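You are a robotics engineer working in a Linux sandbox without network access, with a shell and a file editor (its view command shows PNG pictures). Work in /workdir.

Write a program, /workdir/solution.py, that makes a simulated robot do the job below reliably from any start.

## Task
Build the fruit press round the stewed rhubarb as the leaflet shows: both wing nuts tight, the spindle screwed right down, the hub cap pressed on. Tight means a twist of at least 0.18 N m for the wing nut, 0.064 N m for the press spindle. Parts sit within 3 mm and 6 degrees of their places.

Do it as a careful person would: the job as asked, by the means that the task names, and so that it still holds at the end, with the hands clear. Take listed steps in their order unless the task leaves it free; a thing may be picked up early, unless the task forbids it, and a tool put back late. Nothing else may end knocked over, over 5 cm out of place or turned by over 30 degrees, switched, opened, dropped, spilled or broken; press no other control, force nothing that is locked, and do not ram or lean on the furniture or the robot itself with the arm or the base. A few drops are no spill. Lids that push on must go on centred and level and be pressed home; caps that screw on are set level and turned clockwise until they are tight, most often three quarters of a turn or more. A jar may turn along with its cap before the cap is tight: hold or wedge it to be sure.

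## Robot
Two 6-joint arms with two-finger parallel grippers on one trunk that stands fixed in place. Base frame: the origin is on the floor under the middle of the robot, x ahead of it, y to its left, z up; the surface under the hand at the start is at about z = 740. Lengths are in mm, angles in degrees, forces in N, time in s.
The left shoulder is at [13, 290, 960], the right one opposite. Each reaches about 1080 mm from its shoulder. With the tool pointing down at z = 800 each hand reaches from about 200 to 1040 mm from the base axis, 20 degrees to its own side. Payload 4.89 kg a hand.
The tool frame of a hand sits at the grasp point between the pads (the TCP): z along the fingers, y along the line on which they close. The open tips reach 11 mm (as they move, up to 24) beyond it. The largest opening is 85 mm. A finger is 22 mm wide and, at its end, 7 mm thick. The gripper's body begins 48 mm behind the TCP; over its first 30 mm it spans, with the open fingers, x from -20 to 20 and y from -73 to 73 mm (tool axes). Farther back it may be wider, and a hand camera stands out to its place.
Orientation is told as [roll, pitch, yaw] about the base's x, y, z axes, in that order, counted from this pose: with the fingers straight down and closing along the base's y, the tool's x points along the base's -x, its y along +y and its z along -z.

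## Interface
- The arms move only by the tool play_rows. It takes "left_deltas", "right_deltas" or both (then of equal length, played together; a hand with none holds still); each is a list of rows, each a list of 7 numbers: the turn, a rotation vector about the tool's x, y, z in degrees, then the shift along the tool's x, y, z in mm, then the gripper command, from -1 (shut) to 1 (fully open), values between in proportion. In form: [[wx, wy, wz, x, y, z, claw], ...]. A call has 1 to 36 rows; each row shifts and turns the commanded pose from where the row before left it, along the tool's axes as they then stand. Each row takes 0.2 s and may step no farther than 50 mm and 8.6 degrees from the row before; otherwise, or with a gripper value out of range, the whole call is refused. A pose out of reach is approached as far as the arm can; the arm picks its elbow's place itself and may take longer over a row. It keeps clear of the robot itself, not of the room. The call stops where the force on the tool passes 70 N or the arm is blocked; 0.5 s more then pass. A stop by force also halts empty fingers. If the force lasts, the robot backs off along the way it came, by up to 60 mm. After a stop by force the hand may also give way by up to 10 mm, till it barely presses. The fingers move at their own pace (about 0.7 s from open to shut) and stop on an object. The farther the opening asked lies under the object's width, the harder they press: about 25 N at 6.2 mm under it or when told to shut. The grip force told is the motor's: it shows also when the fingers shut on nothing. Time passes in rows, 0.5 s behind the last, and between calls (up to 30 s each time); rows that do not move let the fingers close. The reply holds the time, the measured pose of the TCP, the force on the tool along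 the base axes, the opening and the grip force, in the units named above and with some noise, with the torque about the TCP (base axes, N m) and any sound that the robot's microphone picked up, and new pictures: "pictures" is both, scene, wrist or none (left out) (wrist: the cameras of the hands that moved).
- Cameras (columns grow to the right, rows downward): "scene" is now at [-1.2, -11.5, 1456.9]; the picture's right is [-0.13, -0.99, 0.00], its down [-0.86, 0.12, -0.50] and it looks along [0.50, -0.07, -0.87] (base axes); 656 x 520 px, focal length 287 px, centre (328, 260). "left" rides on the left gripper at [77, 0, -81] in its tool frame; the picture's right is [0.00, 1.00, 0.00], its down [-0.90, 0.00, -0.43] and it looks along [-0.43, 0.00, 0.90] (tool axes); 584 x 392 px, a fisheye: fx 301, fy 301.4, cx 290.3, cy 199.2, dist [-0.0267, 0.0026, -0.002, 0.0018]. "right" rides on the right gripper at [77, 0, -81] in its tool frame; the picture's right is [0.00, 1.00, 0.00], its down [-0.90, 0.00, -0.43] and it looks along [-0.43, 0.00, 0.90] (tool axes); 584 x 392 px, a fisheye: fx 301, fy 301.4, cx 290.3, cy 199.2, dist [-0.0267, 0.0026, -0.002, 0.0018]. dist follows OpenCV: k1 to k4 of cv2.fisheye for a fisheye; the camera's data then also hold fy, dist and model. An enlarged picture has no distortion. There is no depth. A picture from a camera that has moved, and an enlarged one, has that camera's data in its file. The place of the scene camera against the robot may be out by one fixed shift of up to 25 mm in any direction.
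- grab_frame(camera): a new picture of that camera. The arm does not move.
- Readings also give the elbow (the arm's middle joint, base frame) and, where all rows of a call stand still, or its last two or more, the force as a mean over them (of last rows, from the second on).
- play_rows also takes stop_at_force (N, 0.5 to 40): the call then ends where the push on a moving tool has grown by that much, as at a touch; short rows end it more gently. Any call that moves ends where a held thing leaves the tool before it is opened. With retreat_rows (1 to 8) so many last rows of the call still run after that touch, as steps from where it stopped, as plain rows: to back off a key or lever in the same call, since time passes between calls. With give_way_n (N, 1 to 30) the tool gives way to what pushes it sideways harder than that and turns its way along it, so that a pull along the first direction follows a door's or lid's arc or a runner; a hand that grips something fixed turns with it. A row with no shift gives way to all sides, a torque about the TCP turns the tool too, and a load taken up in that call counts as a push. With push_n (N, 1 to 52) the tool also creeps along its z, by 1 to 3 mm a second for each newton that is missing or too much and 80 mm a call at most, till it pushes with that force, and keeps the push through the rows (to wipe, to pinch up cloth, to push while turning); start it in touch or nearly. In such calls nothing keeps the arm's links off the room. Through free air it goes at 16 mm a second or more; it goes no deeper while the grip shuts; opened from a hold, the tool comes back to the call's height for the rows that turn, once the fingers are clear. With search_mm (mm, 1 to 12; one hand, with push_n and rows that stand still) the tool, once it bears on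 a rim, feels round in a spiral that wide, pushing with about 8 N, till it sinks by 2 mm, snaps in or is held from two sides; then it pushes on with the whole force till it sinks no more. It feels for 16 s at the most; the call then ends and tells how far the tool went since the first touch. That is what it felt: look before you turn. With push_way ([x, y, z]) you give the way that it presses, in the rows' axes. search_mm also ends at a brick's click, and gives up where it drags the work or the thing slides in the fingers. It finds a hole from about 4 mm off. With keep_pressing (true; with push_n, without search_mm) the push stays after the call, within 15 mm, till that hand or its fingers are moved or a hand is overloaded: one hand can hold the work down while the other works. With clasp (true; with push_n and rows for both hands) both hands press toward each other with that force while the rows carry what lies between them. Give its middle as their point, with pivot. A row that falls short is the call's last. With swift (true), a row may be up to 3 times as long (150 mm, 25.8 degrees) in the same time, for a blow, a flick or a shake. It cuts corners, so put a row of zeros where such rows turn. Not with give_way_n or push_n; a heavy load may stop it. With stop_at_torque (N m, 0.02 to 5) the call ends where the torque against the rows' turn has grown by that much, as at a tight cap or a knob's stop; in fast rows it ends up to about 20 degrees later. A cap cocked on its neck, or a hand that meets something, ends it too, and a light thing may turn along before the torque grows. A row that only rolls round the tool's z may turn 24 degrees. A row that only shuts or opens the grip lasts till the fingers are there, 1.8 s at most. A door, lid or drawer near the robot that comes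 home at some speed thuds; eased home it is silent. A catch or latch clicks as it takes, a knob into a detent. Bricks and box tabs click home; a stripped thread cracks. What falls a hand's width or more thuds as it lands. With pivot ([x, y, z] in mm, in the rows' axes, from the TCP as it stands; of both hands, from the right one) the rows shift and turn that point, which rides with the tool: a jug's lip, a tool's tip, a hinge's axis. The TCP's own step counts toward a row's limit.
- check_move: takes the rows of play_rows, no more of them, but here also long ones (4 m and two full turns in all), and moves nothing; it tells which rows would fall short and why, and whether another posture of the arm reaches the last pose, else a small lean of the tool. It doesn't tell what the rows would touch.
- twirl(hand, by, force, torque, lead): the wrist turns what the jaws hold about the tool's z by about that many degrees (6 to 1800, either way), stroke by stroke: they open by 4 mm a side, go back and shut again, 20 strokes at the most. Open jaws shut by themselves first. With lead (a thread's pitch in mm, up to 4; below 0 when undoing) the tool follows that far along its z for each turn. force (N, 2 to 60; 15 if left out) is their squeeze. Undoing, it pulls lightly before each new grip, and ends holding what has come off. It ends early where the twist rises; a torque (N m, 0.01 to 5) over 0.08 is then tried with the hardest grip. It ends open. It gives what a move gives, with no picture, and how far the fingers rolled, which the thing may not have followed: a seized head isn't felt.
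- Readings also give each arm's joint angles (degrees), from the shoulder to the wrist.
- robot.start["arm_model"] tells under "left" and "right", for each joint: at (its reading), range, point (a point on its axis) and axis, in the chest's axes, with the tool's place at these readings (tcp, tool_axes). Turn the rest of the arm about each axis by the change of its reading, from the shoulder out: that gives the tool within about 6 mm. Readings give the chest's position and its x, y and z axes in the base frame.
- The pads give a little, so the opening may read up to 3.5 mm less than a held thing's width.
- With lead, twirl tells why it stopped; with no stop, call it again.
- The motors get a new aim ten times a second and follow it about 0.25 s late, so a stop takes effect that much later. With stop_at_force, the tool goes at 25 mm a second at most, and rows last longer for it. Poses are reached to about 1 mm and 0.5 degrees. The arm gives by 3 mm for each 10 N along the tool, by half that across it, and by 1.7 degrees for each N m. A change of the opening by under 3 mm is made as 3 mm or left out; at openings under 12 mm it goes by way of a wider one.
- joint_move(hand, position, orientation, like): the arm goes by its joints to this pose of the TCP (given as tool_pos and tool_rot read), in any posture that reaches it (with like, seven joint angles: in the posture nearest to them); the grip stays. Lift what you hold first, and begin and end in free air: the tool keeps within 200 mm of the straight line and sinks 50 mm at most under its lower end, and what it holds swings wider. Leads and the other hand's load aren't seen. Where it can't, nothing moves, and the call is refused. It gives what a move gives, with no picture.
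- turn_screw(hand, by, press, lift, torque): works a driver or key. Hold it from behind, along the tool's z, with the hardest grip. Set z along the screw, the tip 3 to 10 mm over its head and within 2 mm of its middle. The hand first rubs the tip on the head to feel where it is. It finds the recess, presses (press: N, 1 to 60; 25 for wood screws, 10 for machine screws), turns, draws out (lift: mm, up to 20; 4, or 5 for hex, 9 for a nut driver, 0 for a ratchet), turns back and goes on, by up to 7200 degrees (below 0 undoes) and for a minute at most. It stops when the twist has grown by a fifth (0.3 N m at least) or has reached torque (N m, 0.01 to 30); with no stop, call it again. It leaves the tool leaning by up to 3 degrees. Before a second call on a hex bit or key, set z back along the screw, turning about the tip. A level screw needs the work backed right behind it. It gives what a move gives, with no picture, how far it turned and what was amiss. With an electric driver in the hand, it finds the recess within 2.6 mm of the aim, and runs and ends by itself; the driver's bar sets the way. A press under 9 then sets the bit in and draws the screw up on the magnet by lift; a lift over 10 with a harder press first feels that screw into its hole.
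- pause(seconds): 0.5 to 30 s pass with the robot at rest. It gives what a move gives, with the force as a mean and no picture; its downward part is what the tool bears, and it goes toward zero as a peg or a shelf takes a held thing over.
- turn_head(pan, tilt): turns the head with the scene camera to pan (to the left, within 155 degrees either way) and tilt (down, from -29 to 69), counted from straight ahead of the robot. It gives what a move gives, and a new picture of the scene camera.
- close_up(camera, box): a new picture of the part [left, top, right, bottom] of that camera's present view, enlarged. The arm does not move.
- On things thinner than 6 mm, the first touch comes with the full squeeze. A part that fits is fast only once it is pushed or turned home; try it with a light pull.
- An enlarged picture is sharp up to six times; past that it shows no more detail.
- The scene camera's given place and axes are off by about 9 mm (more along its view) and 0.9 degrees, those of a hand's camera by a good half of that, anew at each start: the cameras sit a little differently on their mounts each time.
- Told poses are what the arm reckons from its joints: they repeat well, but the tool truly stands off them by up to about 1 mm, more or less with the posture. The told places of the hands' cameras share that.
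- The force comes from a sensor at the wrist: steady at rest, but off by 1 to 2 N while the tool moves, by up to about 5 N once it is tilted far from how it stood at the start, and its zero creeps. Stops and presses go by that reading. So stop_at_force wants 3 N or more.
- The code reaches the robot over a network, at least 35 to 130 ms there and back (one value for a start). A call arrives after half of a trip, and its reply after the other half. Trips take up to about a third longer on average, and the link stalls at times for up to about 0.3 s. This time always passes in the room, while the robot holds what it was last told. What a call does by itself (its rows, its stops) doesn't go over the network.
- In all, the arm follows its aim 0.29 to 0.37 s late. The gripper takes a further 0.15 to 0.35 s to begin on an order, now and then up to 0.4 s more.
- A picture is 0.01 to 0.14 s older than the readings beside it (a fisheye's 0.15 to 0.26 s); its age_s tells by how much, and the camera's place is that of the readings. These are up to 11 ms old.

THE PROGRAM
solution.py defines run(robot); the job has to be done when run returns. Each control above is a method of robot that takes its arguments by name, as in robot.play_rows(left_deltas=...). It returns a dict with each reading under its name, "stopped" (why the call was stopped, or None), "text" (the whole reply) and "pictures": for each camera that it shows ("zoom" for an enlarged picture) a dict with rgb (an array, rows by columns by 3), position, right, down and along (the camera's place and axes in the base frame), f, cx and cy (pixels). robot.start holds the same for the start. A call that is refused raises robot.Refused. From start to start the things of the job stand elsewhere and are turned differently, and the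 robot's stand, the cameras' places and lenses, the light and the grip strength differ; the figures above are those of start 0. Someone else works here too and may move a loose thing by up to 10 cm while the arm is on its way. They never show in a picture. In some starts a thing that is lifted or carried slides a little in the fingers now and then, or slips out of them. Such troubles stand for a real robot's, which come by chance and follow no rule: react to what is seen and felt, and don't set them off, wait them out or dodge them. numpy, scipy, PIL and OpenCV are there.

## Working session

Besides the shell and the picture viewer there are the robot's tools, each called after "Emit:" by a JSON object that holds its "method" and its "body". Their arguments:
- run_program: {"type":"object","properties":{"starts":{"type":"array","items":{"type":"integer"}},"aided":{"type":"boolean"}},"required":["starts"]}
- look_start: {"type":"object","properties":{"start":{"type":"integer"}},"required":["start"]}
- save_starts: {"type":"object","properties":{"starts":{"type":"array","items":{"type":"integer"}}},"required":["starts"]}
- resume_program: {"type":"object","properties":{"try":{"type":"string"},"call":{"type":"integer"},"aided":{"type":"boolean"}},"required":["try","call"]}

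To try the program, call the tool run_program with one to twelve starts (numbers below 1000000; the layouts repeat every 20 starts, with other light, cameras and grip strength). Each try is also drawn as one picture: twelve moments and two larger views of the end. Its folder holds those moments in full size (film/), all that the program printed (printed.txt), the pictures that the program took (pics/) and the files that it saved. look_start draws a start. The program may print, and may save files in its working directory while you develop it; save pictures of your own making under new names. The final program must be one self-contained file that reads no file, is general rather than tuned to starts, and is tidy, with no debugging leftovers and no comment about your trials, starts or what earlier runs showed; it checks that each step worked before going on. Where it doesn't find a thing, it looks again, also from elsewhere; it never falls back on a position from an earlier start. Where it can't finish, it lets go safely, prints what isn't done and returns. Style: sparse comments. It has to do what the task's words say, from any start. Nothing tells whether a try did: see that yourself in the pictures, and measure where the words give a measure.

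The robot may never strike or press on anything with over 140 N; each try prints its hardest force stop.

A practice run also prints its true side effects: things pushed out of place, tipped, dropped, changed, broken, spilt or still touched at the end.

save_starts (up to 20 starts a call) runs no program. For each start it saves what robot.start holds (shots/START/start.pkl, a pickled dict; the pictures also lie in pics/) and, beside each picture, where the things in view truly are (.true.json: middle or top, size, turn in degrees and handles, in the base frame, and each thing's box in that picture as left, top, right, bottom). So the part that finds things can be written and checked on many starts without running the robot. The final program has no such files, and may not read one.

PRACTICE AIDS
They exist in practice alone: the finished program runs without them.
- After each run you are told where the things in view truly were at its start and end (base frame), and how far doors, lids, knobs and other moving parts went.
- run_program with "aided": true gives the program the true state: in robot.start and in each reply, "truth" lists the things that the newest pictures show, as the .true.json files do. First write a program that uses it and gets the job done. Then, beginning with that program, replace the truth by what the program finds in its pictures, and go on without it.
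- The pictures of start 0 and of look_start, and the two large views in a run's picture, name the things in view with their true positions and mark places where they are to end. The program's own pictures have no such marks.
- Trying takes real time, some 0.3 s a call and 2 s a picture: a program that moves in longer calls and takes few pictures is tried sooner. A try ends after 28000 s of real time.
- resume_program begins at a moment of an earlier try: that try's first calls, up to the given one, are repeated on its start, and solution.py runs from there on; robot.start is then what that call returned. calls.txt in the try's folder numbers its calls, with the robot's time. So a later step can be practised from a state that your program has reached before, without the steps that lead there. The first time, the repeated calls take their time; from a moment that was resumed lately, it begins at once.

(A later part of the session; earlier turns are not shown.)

View /workdir/pics/a.png

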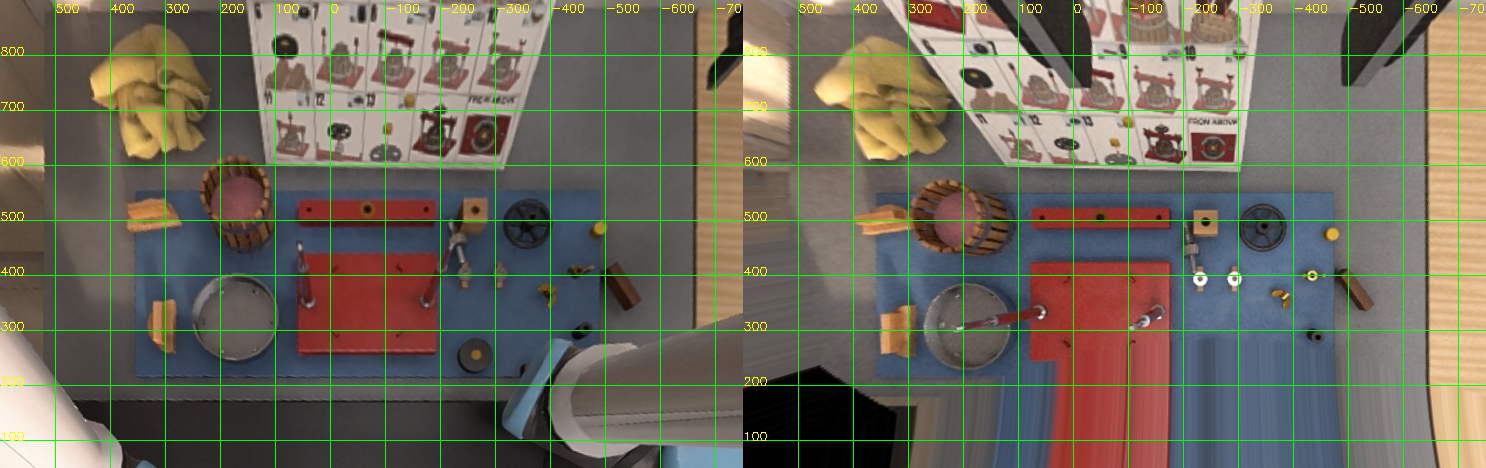

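```bash
cd /workdir; ls; cat src/10_geometry.py
```

```text
M0.pkl
dev.py
mont.py
pics
runs
shots
solution.py
src
start0
t_body.py
t_cal.py
t_env.py
t_shape.py
t_shape2.py
t_shape3.py
t_truth.py
t_truth2.py
"""Builds the fruit press of the leaflet with two arms and their hand cameras."""
import itertools

import cv2
import numpy as np
from scipy.spatial.transform import Rotation

UP = np.array([0.0, 0.0, 1.0])
DOWN = np.diag([-1.0, 1.0, -1.0])


# ---------------------------------------------------------------- geometry

def rot(axis, degrees):
    axis = np.eye(3)['xyz'.index(axis)] if isinstance(axis, str) else unit(axis)
    x, y, z = axis
    k = np.array([[0, -z, y], [z, 0, -x], [-y, x, 0]])
    a = np.radians(degrees)
    return np.eye(3) + np.sin(a) * k + (1 - np.cos(a)) * k @ k


def unit(v):
    v = np.asarray(v, float)
    return v / np.maximum(np.linalg.norm(v, axis=-1, keepdims=True), 1e-12)


def pose(p=(0, 0, 0), R=None):
    T = np.eye(4)
    T[:3, 3] = p
    if R is not None:
        T[:3, :3] = R
    return T


def flat(x, y, z, yaw=0.0):
    return pose((x, y, z), rot('z', yaw))


def inv(T):
    return pose(-T[:3, :3].T @ T[:3, 3], T[:3, :3].T)


def apply(T, P):
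    return np.asarray(P, float) @ T[:3, :3].T + T[:3, 3]


def shifted(T, d):
    return pose(T[:3, 3] + d, T[:3, :3])


def rotvec(R):
    return Rotation.from_matrix(R).as_rotvec(degrees=True)


def from_rotvec(v):
    return rot(v, np.linalg.norm(v)) if np.any(v) else np.eye(3)


def angle_between(a, b):
    return np.degrees(np.arccos(np.clip(unit(a) @ unit(b), -1, 1)))


def wrap(a, period=360.0):
    return (a + period / 2) % period - period / 2


def heading(v):
    return np.degrees(np.arctan2(v[1], v[0]))


def yaw_of(T):
    return heading(T[:3, 0])


def tilt_of(T):
    return angle_between(T[:3, 2], UP)


def swing(a, b):
    """The smallest rotation that takes direction a to direction b."""
    axis = np.cross(a, b)
    return rot(axis, angle_between(a, b)) if np.linalg.norm(axis) > 1e-9 else np.eye(3)


def line_samples(a, b, spacing):
    length = np.linalg.norm(b - a)
    n = max(1, int(round(length / spacing)))
    inset = min(0.3, 1.0 / length)
    s = inset + (1 - 2 * inset) * (np.arange(n) + 0.5) / n
    return a + s[:, None] * (b - a), np.tile((b - a) / length, (n, 1))


class Prism:
    """A convex polygon (anticlockwise, in x and y) drawn out from z0 to z1."""

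    def __init__(self, polygon, z0, z1, at=None, drawn=True):
        at = np.eye(4) if at is None else at
        polygon = np.asarray(polygon, float)
        n = len(polygon)
        self.corners = apply(at, np.vstack([np.c_[polygon, np.full(n, z)] for z in (z0, z1)]))
        side = np.roll(polygon, -1, 0) - polygon
        normals = np.vstack([unit(np.c_[side[:, 1], -side[:, 0], np.zeros(n)]), -UP, UP])
        self.normals = normals @ at[:3, :3].T
        self.offsets = np.sum(self.normals * self.corners[list(range(n)) + [0, n]], 1)
        self.lines = [line for i in range(n) for line in (
            (i, (i + 1) % n, i, n), (n + i, n + (i + 1) % n, i, n + 1), (i, n + i, i, (i - 1) % n))]
        self.drawn = drawn

    def distance(self, P):
        return (P @ self.normals.T - self.offsets).max(-1)

    def crossed(self, P, eye):
        height = P @ self.normals.T - self.offsets + 0.2
        rate = (eye - P) @ self.normals.T
        t = -height / np.where(np.abs(rate) < 1e-9, 1e-9, rate)
        return np.where(rate < 0, t, 0).max(1).clip(0) < np.where(rate >= 0, t, 1).min(1).clip(None, 1)

    def edges(self, eye, spacing):
        facing = self.normals @ eye > self.offsets
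        for a, b, f, g in self.lines:
            sharp = self.normals[f] @ self.normals[g] < 0.5
            if facing[f] != facing[g] or (facing[f] and sharp):
                yield line_samples(self.corners[a], self.corners[b], spacing)


def box(x, y, z0, z1, at=None, drawn=True):
    return Prism([(x[0], y[0]), (x[1], y[0]), (x[1], y[1]), (x[0], y[1])], z0, z1, at, drawn)


class Tube:
    """A cylinder along z, with or without a bore; marks are further (radius, z) circles on it."""

    def __init__(self, radius, z0, z1, bore=0.0, xy=(0, 0), marks=(), drawn=True):
        self.radius, self.bore, self.z0, self.z1 = radius, bore, z0, z1
        self.origin = np.array([*xy, 0.0])
        self.circles = [(r, z) for r in (radius, bore) if r for z in (z0, z1)] + list(marks)
        a = np.arange(16) * np.pi / 8
        ring = radius * np.c_[np.cos(a), np.sin(a)]
        self.corners = np.vstack([np.c_[ring, np.full(16, z)] for z in (z0, z1)]) + self.origin
        self.drawn = drawn

    def distance(self, P):
        r = np.linalg.norm((P - self.origin)[..., :2], axis=-1)
        across = np.maximum(r - self.radius, self.bore - r if self.bore else -np.inf)
        along = np.maximum(self.z0 - P[..., 2], P[..., 2] - self.z1)
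        return np.hypot(across.clip(0), along.clip(0)) + np.maximum(across, along).clip(None, 0)

    def crossed(self, P, eye):
        ray, P = eye - P, P - self.origin
        a = np.sum(ray[:, :2] ** 2, 1) + 1e-9
        b = np.sum(ray[:, :2] * P[:, :2], 1) / a

        def within(radius):
            half = np.sqrt((b * b - (np.sum(P[:, :2] ** 2, 1) - radius ** 2) / a).clip(0))
            return -b - half, -b + half

        rise = np.where(np.abs(ray[:, 2]) < 1e-9, 1e-9, ray[:, 2])
        ends = np.sort([(self.z0 + 0.2 - P[:, 2]) / rise, (self.z1 - 0.2 - P[:, 2]) / rise], 0)
        enter, leave = within(self.radius - 0.2)
        enter, leave = np.maximum(enter, ends[0]).clip(0), np.minimum(leave, ends[1]).clip(None, 1)
        if not self.bore:
            return enter < leave
        hollow = within(self.bore + 0.2)
        return (enter < leave) & ((enter < hollow[0]) | (leave > hollow[1]))

    def edges(self, eye, spacing):
        for radius, z in self.circles:
            yield circle_samples(self.origin + z * UP, radius, spacing)
        eye = eye - self.origin
        reach = np.hypot(eye[0], eye[1])
        if reach > self.radius + 1 and self.z1 - self.z0 > 3:
            for sign in (-1, 1):
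                a = np.arctan2(eye[1], eye[0]) + sign * np.arccos(self.radius / reach)
                foot = self.origin + self.radius * np.array([np.cos(a), np.sin(a), 0])
                yield line_samples(foot + self.z0 * UP, foot + self.z1 * UP, spacing)


def circle_samples(centre, radius, spacing):
    n = max(16, int(2 * np.pi * radius / spacing))
    a = 2 * np.pi * np.arange(n) / n
    c, s, o = np.cos(a), np.sin(a), np.zeros(n)
    return centre + radius * np.c_[c, s, o], np.c_[-s, c, o]


class Shape:
    """Solids, and circles (x, y, z, radius) that show on them."""

    def __init__(self, solids, circles=(), spacing=1.5):
        self.solids, self.circles, self.spacing = solids, circles, spacing
        self.corners = np.vstack([s.corners for s in solids])
        self.middle = (self.corners.min(0) + self.corners.max(0)) / 2
        self.reach = np.linalg.norm(self.corners - self.middle, axis=1).max()

    def distance(self, P):
        return np.min([s.distance(P) for s in self.solids], 0)

    def hides(self, P, eye):
        ray = unit(eye - P)
        near = np.linalg.norm(np.cross(self.middle - P, ray), axis=1) < self.reach
        hidden = np.zeros(len(P), bool)
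        if near.any():
            hidden[near] = np.any([s.crossed(P[near], eye) for s in self.solids], 0)
        return hidden

    def edges(self, eye):
        """Points and tangents of the edges that an eye sees."""
        found = [e for s in self.solids if s.drawn for e in s.edges(eye, self.spacing)]
        found += [circle_samples(np.array(c[:3], float), c[3], self.spacing) for c in self.circles]
        P, tangent = np.vstack([e[0] for e in found]), np.vstack([e[1] for e in found])
        seen = ~self.hides(P, eye)
        return P[seen], tangent[seen]
```

```bash
cd /workdir; cat src/15_arm.py; cat src/30_vision.py; cat dev.py
```

```text
# ---------------------------------------------------------------- the arms' build

SIDE = {'left': 1, 'right': -1}
LENS = np.array([77.0, 0.0, -81.0])
GAZE = np.array([-0.4307, 0.0, 0.9024])
UPPER_ARM, FOREARM, WRIST_OFFSET, WRIST_LINK, TOOL_LENGTH = 425.0, 392.0, 134.0, 100.0, 242.0
JOINT_RANGE = np.array([[-170, 170], [-95, 112], [2, 164], [-66, 273], [25, 155], [-175, 175]])


def arm_base(hand):
    return np.array([60.0, 420.0 * SIDE[hand], 960.0])


def solve_arm(hand, T):
    """Joint angles and link points for tool poses (n, 4, 4); nan where they are out of reach."""
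    s, base = SIDE[hand], arm_base(hand)
    x, z = T[:, :3, 0], T[:, :3, 2]
    wrist = T[:, :3, 3] - TOOL_LENGTH * z
    d = wrist - base
    with np.errstate(invalid='ignore'):
        pan = np.arctan2(d[:, 1], d[:, 0]) + s * np.arcsin(WRIST_OFFSET / np.hypot(d[:, 0], d[:, 1]))
        ahead = np.c_[np.cos(pan), np.sin(pan), 0 * pan]
        across = np.c_[-np.sin(pan), np.cos(pan), 0 * pan]
        link = unit(np.cross(z, across))
        knuckle = wrist - WRIST_LINK * link
        out, up = np.sum((knuckle - base) * ahead, 1), knuckle[:, 2] - base[2]
        bend = np.arccos((out ** 2 + up ** 2 - UPPER_ARM ** 2 - FOREARM ** 2) / (2 * UPPER_ARM * FOREARM))
    lift = np.arctan2(out, up) - np.arctan2(FOREARM * np.sin(bend), UPPER_ARM + FOREARM * np.cos(bend))
    droop = np.arctan2(-link[:, 2], np.sum(link * ahead, 1))
    sway = np.pi / 2 + s * np.arcsin(np.sum(z * across, 1).clip(-1, 1))
    roll = -s * np.arctan2(np.sum(np.cross(-link, x) * z, 1), -np.sum(link * x, 1))
    q = np.degrees(np.c_[-s * pan, lift, bend, lift + bend - droop, sway, roll])
    elbow = base + UPPER_ARM * (np.sin(lift)[:, None] * ahead + np.cos(lift)[:, None] * UP)
    inward = -s * WRIST_OFFSET * across
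    points = dict(shoulder=base + inward, upper_elbow=elbow + inward, elbow=elbow,
                  forearm_end=knuckle - inward, knuckle=knuckle, wrist=wrist, flange=wrist + 150 * z)
    return q, points


def tool_turn(hand, q):
    """The tool's orientation at these joint angles."""
    s = SIDE[hand]
    return (rot('z', -s * q[0]) @ rot('y', q[1] + q[2] - q[3]) @ rot('x', s * (q[4] - 90))
            @ rot('z', s * q[5]) @ DOWN)


def segment_distance(P, a, b):
    ab = b - a
    t = (np.sum((P - a) * ab, -1) / np.sum(ab * ab, -1)).clip(0, 1)
    return np.linalg.norm(P - a - t[..., None] * ab, axis=-1)


# ---------------------------------------------------------------- seeing

class View:
    """A picture of a hand camera. The mount correction of its arm applies on every use."""

    def __init__(self, picture, tool, mount, blockers=()):
        self.rgb = picture['rgb']
        self.image = cv2.GaussianBlur(self.rgb.astype(np.float32), (0, 0), 0.9)
        self.tool, self.mount, self.blockers = tool, mount, list(blockers)
        u, _, vt = np.linalg.svd(np.c_[picture['right'], picture['down'], picture['along']])
        self.in_tool = inv(tool) @ pose(picture['position'], u @ vt)
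        self.f = np.array([picture['f'], picture.get('fy', picture['f'])])
        self.centre = np.array([picture['cx'], picture['cy']]) - 0.5
        self.dist = picture['dist'] if picture.get('model') == 'fisheye' else None
        self.size = np.array(self.rgb.shape[1::-1])

    @property
    def frame(self):
        return self.tool @ self.mount @ self.in_tool

    @property
    def eye(self):
        return self.frame[:3, 3]

    def project(self, P):
        c = apply(inv(self.frame), P)
        if self.dist is None:
            return self.centre + self.f * c[..., :2] / c[..., 2:].clip(1e-3)
        r = np.linalg.norm(c[..., :2], axis=-1, keepdims=True).clip(1e-9)
        theta = np.arctan2(r, c[..., 2:])
        bent = theta * (1 + sum(k * theta ** (2 * i + 2) for i, k in enumerate(self.dist)))
        return self.centre + self.f * c[..., :2] / r * bent

    def scale(self, p):
        """Pixels to a millimetre at the point p."""
        return self.f[0] / np.linalg.norm(p - self.eye)

    def shows(self, P, margin=3):
        uv = self.project(P)
        seen = np.all((uv > margin) & (uv < self.size - 1 - margin), 1)
        for shape, T in self.blockers:
            back = inv(T)
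            seen &= ~shape.hides(apply(back, P), apply(back, self.eye))
        return seen

    def sample(self, uv, image=None):
        uv = np.asarray(uv, np.float32)
        grid = uv if uv.ndim == 3 else uv[None]
        image = self.image if image is None else image
        out = cv2.remap(image, grid[..., 0], grid[..., 1], cv2.INTER_LINEAR, borderMode=cv2.BORDER_REPLICATE)
        return out if uv.ndim == 3 else out[0]

    def outline(self, shape, T):
        """Visible edge points, their pixels, normals, and the pixels moved along these for each mm."""
        P, tangent = shape.edges(apply(inv(T), self.eye))
        P, tangent = apply(T, P), tangent @ T[:3, :3].T
        uv = self.project(P)
        slope = np.stack([self.project(P + 0.1 * e) - uv for e in np.eye(3)], -1) / 0.1
        along = np.einsum('nij,nj->ni', slope, tangent)
        keep = self.shows(P) & (np.linalg.norm(along, axis=1) > 0.25 * self.scale(T[:3, 3]))
        normal = unit(along[keep][:, ::-1] * [1, -1])
        return P[keep], uv[keep], normal, slope[keep]

    def edge_offsets(self, uv, normal, reach):
        """How far along each normal the likeliest edge lies, and how clear it is (0 to 1)."""
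        step = max(1.0, reach / 10)
        n = int(np.ceil(reach / step)) + 2
        s = np.arange(-n, n + 1) * step
        along = normal[:, ::-1] * [1, -1]
        line = uv[:, None] + s[None, :, None] * normal[:, None]
        profile = np.mean([self.sample(line + k * along[:, None]) for k in (-3, -1.5, 0, 1.5, 3)], 0)
        level = profile.mean(2)
        rise = np.linalg.norm(profile[:, 2:] - profile[:, :-2], axis=2) / (level[:, 1:-1] + 40)
        left, mid, right = rise[:, :-2], rise[:, 1:-1], rise[:, 2:]
        clear = ((mid - 0.025) / (mid + 0.06)).clip(0) * (mid >= left) * (mid > right)
        best = np.argmax(clear * np.exp(-0.5 * (s[2:-2] / (0.7 * reach)) ** 2), 1)
        i = np.arange(len(uv))
        a, b, c = left[i, best], mid[i, best], right[i, best]
        between = (0.5 * (a - c) / np.minimum(a - 2 * b + c, -1e-9)).clip(-0.5, 0.5)
        return s[2:-2][best] + step * between, clear[i, best]


def nudged(T, d, centre):
    """T shifted by d[:3] and turned by d[3:] (radians) about a centre."""
    R = from_rotvec(np.degrees(d[3:]))
    return pose(centre + d[:3] + R @ (T[:3, 3] - centre), R @ T[:3, :3])


def edge_terms(view, shape, T, reach):
    """Edge points, mm of edge shift for each mm of their motion, the shifts seen, and weights."""
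    P, uv, normal, slope = view.outline(shape, T)
    if len(P) == 0:
        return np.zeros((0, 3)), np.zeros((0, 3)), np.zeros(0), np.zeros(0)
    scale = view.scale(apply(T, shape.middle))
    offset, clear = view.edge_offsets(uv, normal, max(2.0, reach * scale))
    return P, np.einsum('ni,nij->nj', normal, slope) / scale, offset / scale, clear


def robust_step(J, miss, weight, stiffness, strain, reach):
    """Least squares with Cauchy weights, under springs that are already strained."""
    d = np.zeros(J.shape[1])
    for k in range(5):
        width = reach * (0.6, 0.4, 0.3, 0.25, 0.25)[k]
        w = weight / (1 + ((miss - J @ d) / width) ** 2)
        d = np.linalg.solve(J.T @ (J * w[:, None]) + stiffness, J.T @ (w * miss) - stiffness @ strain)
    return d


def fit(views, shape, T, slack, reaches=(2.5, 1.6, 1.0, 0.7), axes=np.eye(3), anchor=None):
    """Refines a pose on the edges. slack: how far it may shift (mm) and turn (degrees) on the axes."""
    anchor = T if anchor is None else anchor
    frame = np.kron(np.eye(2), axes)
    stiffness = frame @ np.diag(np.r_[slack[:3], np.radians(slack[3:])] ** -2.0) @ frame.T
    for reach in reaches:
        centre = apply(T, shape.middle)
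        P, pull, miss, weight = map(np.concatenate, zip(*[edge_terms(v, shape, T, reach) for v in views]))
        strain = np.r_[centre - apply(anchor, shape.middle), np.radians(rotvec(T[:3, :3] @ anchor[:3, :3].T))]
        J = np.c_[pull, np.cross(P - centre, pull)]
        T = nudged(T, robust_step(J, miss, weight, stiffness, strain, reach), centre)
    return T, support(views, shape, T)


def support(views, shape, T, within=0.5):
    """The share of the visible edges that the pictures bear out."""
    hits = []
    for view in views:
        near = max(within, 1.0 / view.scale(T[:3, 3]))
        _, _, miss, clear = edge_terms(view, shape, T, near * 1.3)
        hits.append((np.abs(miss) < near) * (clear * 3).clip(0, 1))
    hits = np.concatenate(hits)
    return hits.sum() / max(len(hits), 25)


def search(view, shape, poses, shifts, blur):
    """The best of the poses under each of the shifts (rows of mm), by the edges met; blur in mm."""
    sigma = max(1.0, blur * view.scale(poses[0][:3, 3]))
    image = cv2.GaussianBlur(view.image, (0, 0), sigma)
    gain = sigma / (image.mean(2, keepdims=True) + 40) / 8
    gx, gy = cv2.Sobel(image, -1, 1, 0) * gain, cv2.Sobel(image, -1, 0, 1) * gain
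    tensor = np.dstack([(gx * gx).sum(2), 2 * (gx * gy).sum(2), (gy * gy).sum(2)])
    found = []
    for T in poses:
        _, uv, normal, slope = (a[::max(1, len(a) // 250)] for a in view.outline(shape, T))
        if len(uv) < 10:
            continue
        t = view.sample(uv[None] + np.einsum('nij,sj->sni', slope, shifts), tensor)
        nx, ny = normal.T
        across = t[..., 0] * nx * nx + t[..., 1] * nx * ny + t[..., 2] * ny * ny
        strength = np.sqrt((2.5 * across - 1.5 * (t[..., 0] + t[..., 2])).clip(0))
        score = (strength / (strength + 0.04)).mean(1)
        found.append((score.max(), shifted(T, shifts[score.argmax()])))
    return sorted(found, key=lambda f: -f[0])


def grid(reach, step, a=(1, 0, 0), b=(0, 1, 0)):
    s = np.arange(-reach, reach + 1e-6, step)
    return np.array([i * np.asarray(a, float) + j * np.asarray(b, float) for i in s for j in s])


def calibrate(mount, sights, reaches=(2.5, 1.6, 1.0, 0.7, 0.6)):
    """Fits a camera's mount, in place, together with the level things [shape, pose, views] it saw."""
    n = len(sights)
    slack = np.r_[np.tile([50, 50, 20, 0.002, 0.002, 1], n), [6, 6, 6], [0.012] * 3]
    for reach in reaches:
        rows = []
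        for i, (shape, T, views) in enumerate(sights):
            for view in views:
                P, pull, miss, weight = edge_terms(view, shape, T, reach)
                J = np.zeros((len(P), 6 * n + 6))
                J[:, 6 * i:6 * i + 6] = np.c_[pull, np.cross(P - T[:3, 3], pull)]
                local, lever = pull @ view.tool[:3, :3], apply(inv(view.tool), P) - LENS
                J[:, -6:] = -np.c_[local, np.cross(lever, local)]
                rows.append((J, miss, weight))
        strain = np.zeros(6 * n + 6)
        strain[-6:] = np.r_[apply(mount, LENS) - LENS, np.radians(rotvec(mount[:3, :3]))]
        for i, (_, T, _) in enumerate(sights):
            strain[6 * i + 3:6 * i + 6] = np.cross(UP, T[:3, 2])
        d = robust_step(*map(np.concatenate, zip(*rows)), np.diag(slack ** -2.0), strain, reach)
        mount[:] = nudged(mount, d[-6:], LENS)
        for i, sight in enumerate(sights):
            sight[1] = nudged(sight[1], d[6 * i:6 * i + 6], sight[1][:3, 3])
import glob,pickle,sys,os
import numpy as np, cv2
np.set_printoptions(precision=2,suppress=True,linewidth=170)
def load(*names):
    g={}
    for f in sorted(glob.glob('/workdir/src/[0-9]*.py')):
        if not names or any(os.path.basename(f).startswith(n) for n in names): exec(compile(open(f).read(),f,'exec'),g)
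    return g
def overlay(view,items,color=(0,255,0)):
    im=view.rgb[...,::-1].copy()
    for shape,T in items:
        _,uv,_,_=view.outline(shape,T)
        for u in uv: cv2.circle(im,(int(round(u[0]*8)),int(round(u[1]*8))),6,color,-1,cv2.LINE_AA,3)
    return im
def sheet(ims,path,cols=3,w=500):
    ims=[cv2.resize(i,(w,int(i.shape[0]*w/i.shape[1])),interpolation=cv2.INTER_AREA) for i in ims]
    h=max(i.shape[0] for i in ims); ims=[np.pad(i,((0,h-i.shape[0]),(0,0),(0,0))) for i in ims]
    while len(ims)%cols: ims.append(np.zeros_like(ims[0]))
    cv2.imwrite(path,np.vstack([np.hstack(ims[i:i+cols]) for i in range(0,len(ims),cols)]))
```

```bash
cd /workdir; cat src/explib.py; cat t_cal.py; cat t_truth2.py; ls runs start0/pics shots/0 shots/0/pics
```

```text
import numpy as np, pickle, time
from scipy.spatial.transform import Rotation as Rot
R0=np.diag([-1.,1,-1])
def rpy2R(r): return Rot.from_euler('xyz',r,degrees=True).as_matrix()@R0
def Rz(a): return Rot.from_euler('z',a,degrees=True).as_matrix()
def Ry(a): return Rot.from_euler('y',a,degrees=True).as_matrix()
def Rx(a): return Rot.from_euler('x',a,degrees=True).as_matrix()
LOG=open('log.txt','w')
def log(*a): print(*a,file=LOG,flush=True)
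class X:
    def __init__(s,robot):
        s.r=robot; s.last=robot.start; s.g={h:min(1,s.last[h+'_finger_gap']/42.5-1) for h in('left','right')}; s.n=0; s.shots=[]
    def pose(s,h): return np.array(s.last[h+'_tool_pos']), rpy2R(s.last[h+'_tool_rot'])
    def show(s,h,tag=''):
        r=s.last
        log(tag,r['time'],r[h+'_tool_pos'],r[h+'_tool_rot'],'F',r[h+'_ft_force'],'T',r[h+'_torque'],'gap',r[h+'_finger_gap'],r[h+'_gripper_force'],r['stopped'],s.extra())
    def extra(s):
        return [l for l in s.last['text'].split('\n') if not l.startswith(('time','left_','right_','chest','head pan','left joints','right joints'))]
    def rows(s,h,rows,**kw):
        s.last=s.r.play_rows(**{h+'_deltas':[[float(x) for x in r] for r in rows]},**kw); return s.last
    def move(s,h,p,R=None,g=None,step=45,ang=8,settle=3,**kw):
        p0,Ra=s.pose(h); p=np.array(p,float)
        if R is None: R=Ra
        if g is not None: s.g[h]=g/42.5-1
        rv=Rot.from_matrix(Ra.T@R).as_rotvec(degrees=True)
        n=int(max(1,np.ceil(np.linalg.norm(p-p0)/step),np.ceil(np.linalg.norm(rv)/ang)))
        rows=[]
        for i in range(n):
            Ri=Ra@Rot.from_rotvec(rv*i/n,degrees=True).as_matrix()
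            rows.append(list(rv/n)+list(Ri.T@(p-p0)/n)+[s.g[h]])
        rows+=[[0]*6+[s.g[h]]]*settle
        for k in range(0,len(rows),36):
            s.rows(h,rows[k:k+36],**kw)
            if s.last['stopped']: break
        return s.last
    def rel(s,h,d,**kw): return s.move(h,s.pose(h)[0]+d,**kw)
    def grip(s,h,mm):
        s.g[h]=max(-1,min(1,mm/42.5-1))
        return s.rows(h,[[0,0,0,0,0,0,s.g[h]]])
    def pic(s,h,tag=''):
        r=s.r.grab_frame(camera=h); c=r['pictures'][h]; s.keep(h,r,c,tag); return c
    def keep(s,h,r,c,tag):
        s.shots.append(dict(c,tag=tag,hand=h,read={k:v for k,v in r.items() if k not in('pictures','text')}))
    def save(s): pickle.dump(s.shots,open('shots.pkl','wb'))
    def zoom(s,h,P,size,tag=''):
        p,R=s.pose(h); v=np.array([[0,1,0],[-.9024,0,-.4307],[-.4307,0,.9024]])@(R.T@(np.array(P,float)-p)-[76,0,-81])
        th=np.arctan2(np.hypot(v[0],v[1]),v[2]); u=301*th*v[:2]/max(1e-9,np.hypot(v[0],v[1]))+[290,199]
        w=size/np.linalg.norm(v)*301/2
        r=s.r.close_up(camera=h,box=[float(max(0,u[0]-w)),float(max(0,u[1]-w)),float(min(584,u[0]+w)),float(min(392,u[1]+w))])
        c=r['pictures']['zoom']; s.keep(h,r,c,tag); return c
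    def lookat(s,h,P,dist,yaw=0,tilt=0):
        R=Rz(yaw)@Ry(25.5-tilt)@R0
        along=R@np.array([-0.4307,0,0.9024]); c=np.array(P,float)-along*dist
        p=c-R@np.array([76,0,-81.]); p0,_=s.pose(h)
        s.move(h,p,R); s.show(h,'look %s'%np.round(p,1))
from dev import *
globals().update(load('10','30')); 
import builtins
LENS=np.array([77.,0,-81]); calibrate.__globals__['LENS']=LENS
S=pickle.load(open('runs/006_start0/shots.pkl','rb'))
M={'left':np.eye(4),'right':np.eye(4)}
def tool(r,h): return pose(r[h+'_tool_pos'],Rotation.from_euler('xyz',r[h+'_tool_rot'],degrees=True).as_matrix()@DOWN)
def camT(c):
    u,_,vt=np.linalg.svd(np.c_[c['right'],c['down'],c['along']]); return pose(c['position'],u@vt)
st=pickle.load(open('shots/0/start.pkl','rb'))
IT={h:inv(tool(st,h))@camT(st['pictures'][h]) for h in M}
V={}
for s in S:
    v=View(s,camT(s)@inv(IT[s['hand']]),M[s['hand']]); V.setdefault(s['tag'],[]).append(v)
if __name__=='__main__':
    for v in V['collar']+V['nut']: print(v.tool[:3,3],v.centre,v.f)
    washer=Shape([Tube(12,0,3,5)],spacing=1)
    beam=Shape([box((-118,118),(-17,17),0,20)],[(0,0,20,13),(0,0,20,7),(100,0,20,4.7),(-100,0,20,4.7)])
    pad=Shape([Tube(29,0,14,marks=[(8,14)])])
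    stand=Shape([box((-20,20),(-20,20),0,35)],[(0,0,35,7.7)])
    sights=[[washer,flat(395,-290,757),V['washer']],[beam,flat(500,-60,749,90),V['beam']+V['base']+V['stand'][1:2]],[pad,flat(254,-248,749),V['pad']],[stand,flat(490,-240,749),V['stand']]]
    for sh,T,vs in sights:
        for v in vs:
            f=search(v,sh,[T],grid(12,.7),.5); print(f[0][0].round(2),f[0][1][:3,3]-T[:3,3],v.eye) if f else 0
    calibrate(M['right'],sights,(8,8,6,6,4,4,3,2.5,1.6,1,.7,.6))
    print(apply(M['right'],LENS)-LENS,rotvec(M['right'][:3,:3]))
    ims=[]
    for sh,T,vs in sights:
        print(T[:3,3],yaw_of(T),[round(support([v],sh,T),2) for v in vs]); ims+=[overlay(v,[(sh,T)]) for v in vs[:3]]
    sheet(ims,'pics/a.png',4,380)
import json,glob,collections
by=collections.defaultdict(list)
for s in range(20):
    th={}
    for c in ('scene','left','right'):
        for t in json.load(open(f'shots/{s}/pics/000_{c}.true.json'))['things']:
            th[(t['name'],tuple(t['centre']))]=t
    for k,t in sorted(th.items()):
        by[t['name']].append((s,t))
for n,l in by.items():
    print(n,len(l), set(tuple(t['size']) for s,t in l))
    print('; '.join(f"{s}:{int(t['centre'][0])},{int(t['centre'][1])},{int(t['centre'][2])} y{int(t['yaw'])}"+(f" t{t['tilt']}" if t['tilt'] else '') for s,t in l))
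runs:
002_start0
003_start0
004_start0
005_start0
006_start0
007_start0
008_start0

shots/0:
pics
start.pkl

shots/0/pics:
000_left.json
000_left.png
000_left.true.json
000_right.json
000_right.png
000_right.true.json
000_scene.json
000_scene.png
000_scene.true.json

start0/pics:
000_left.json
000_left.png
000_right.json
000_right.png
000_scene.json
000_scene.png
```

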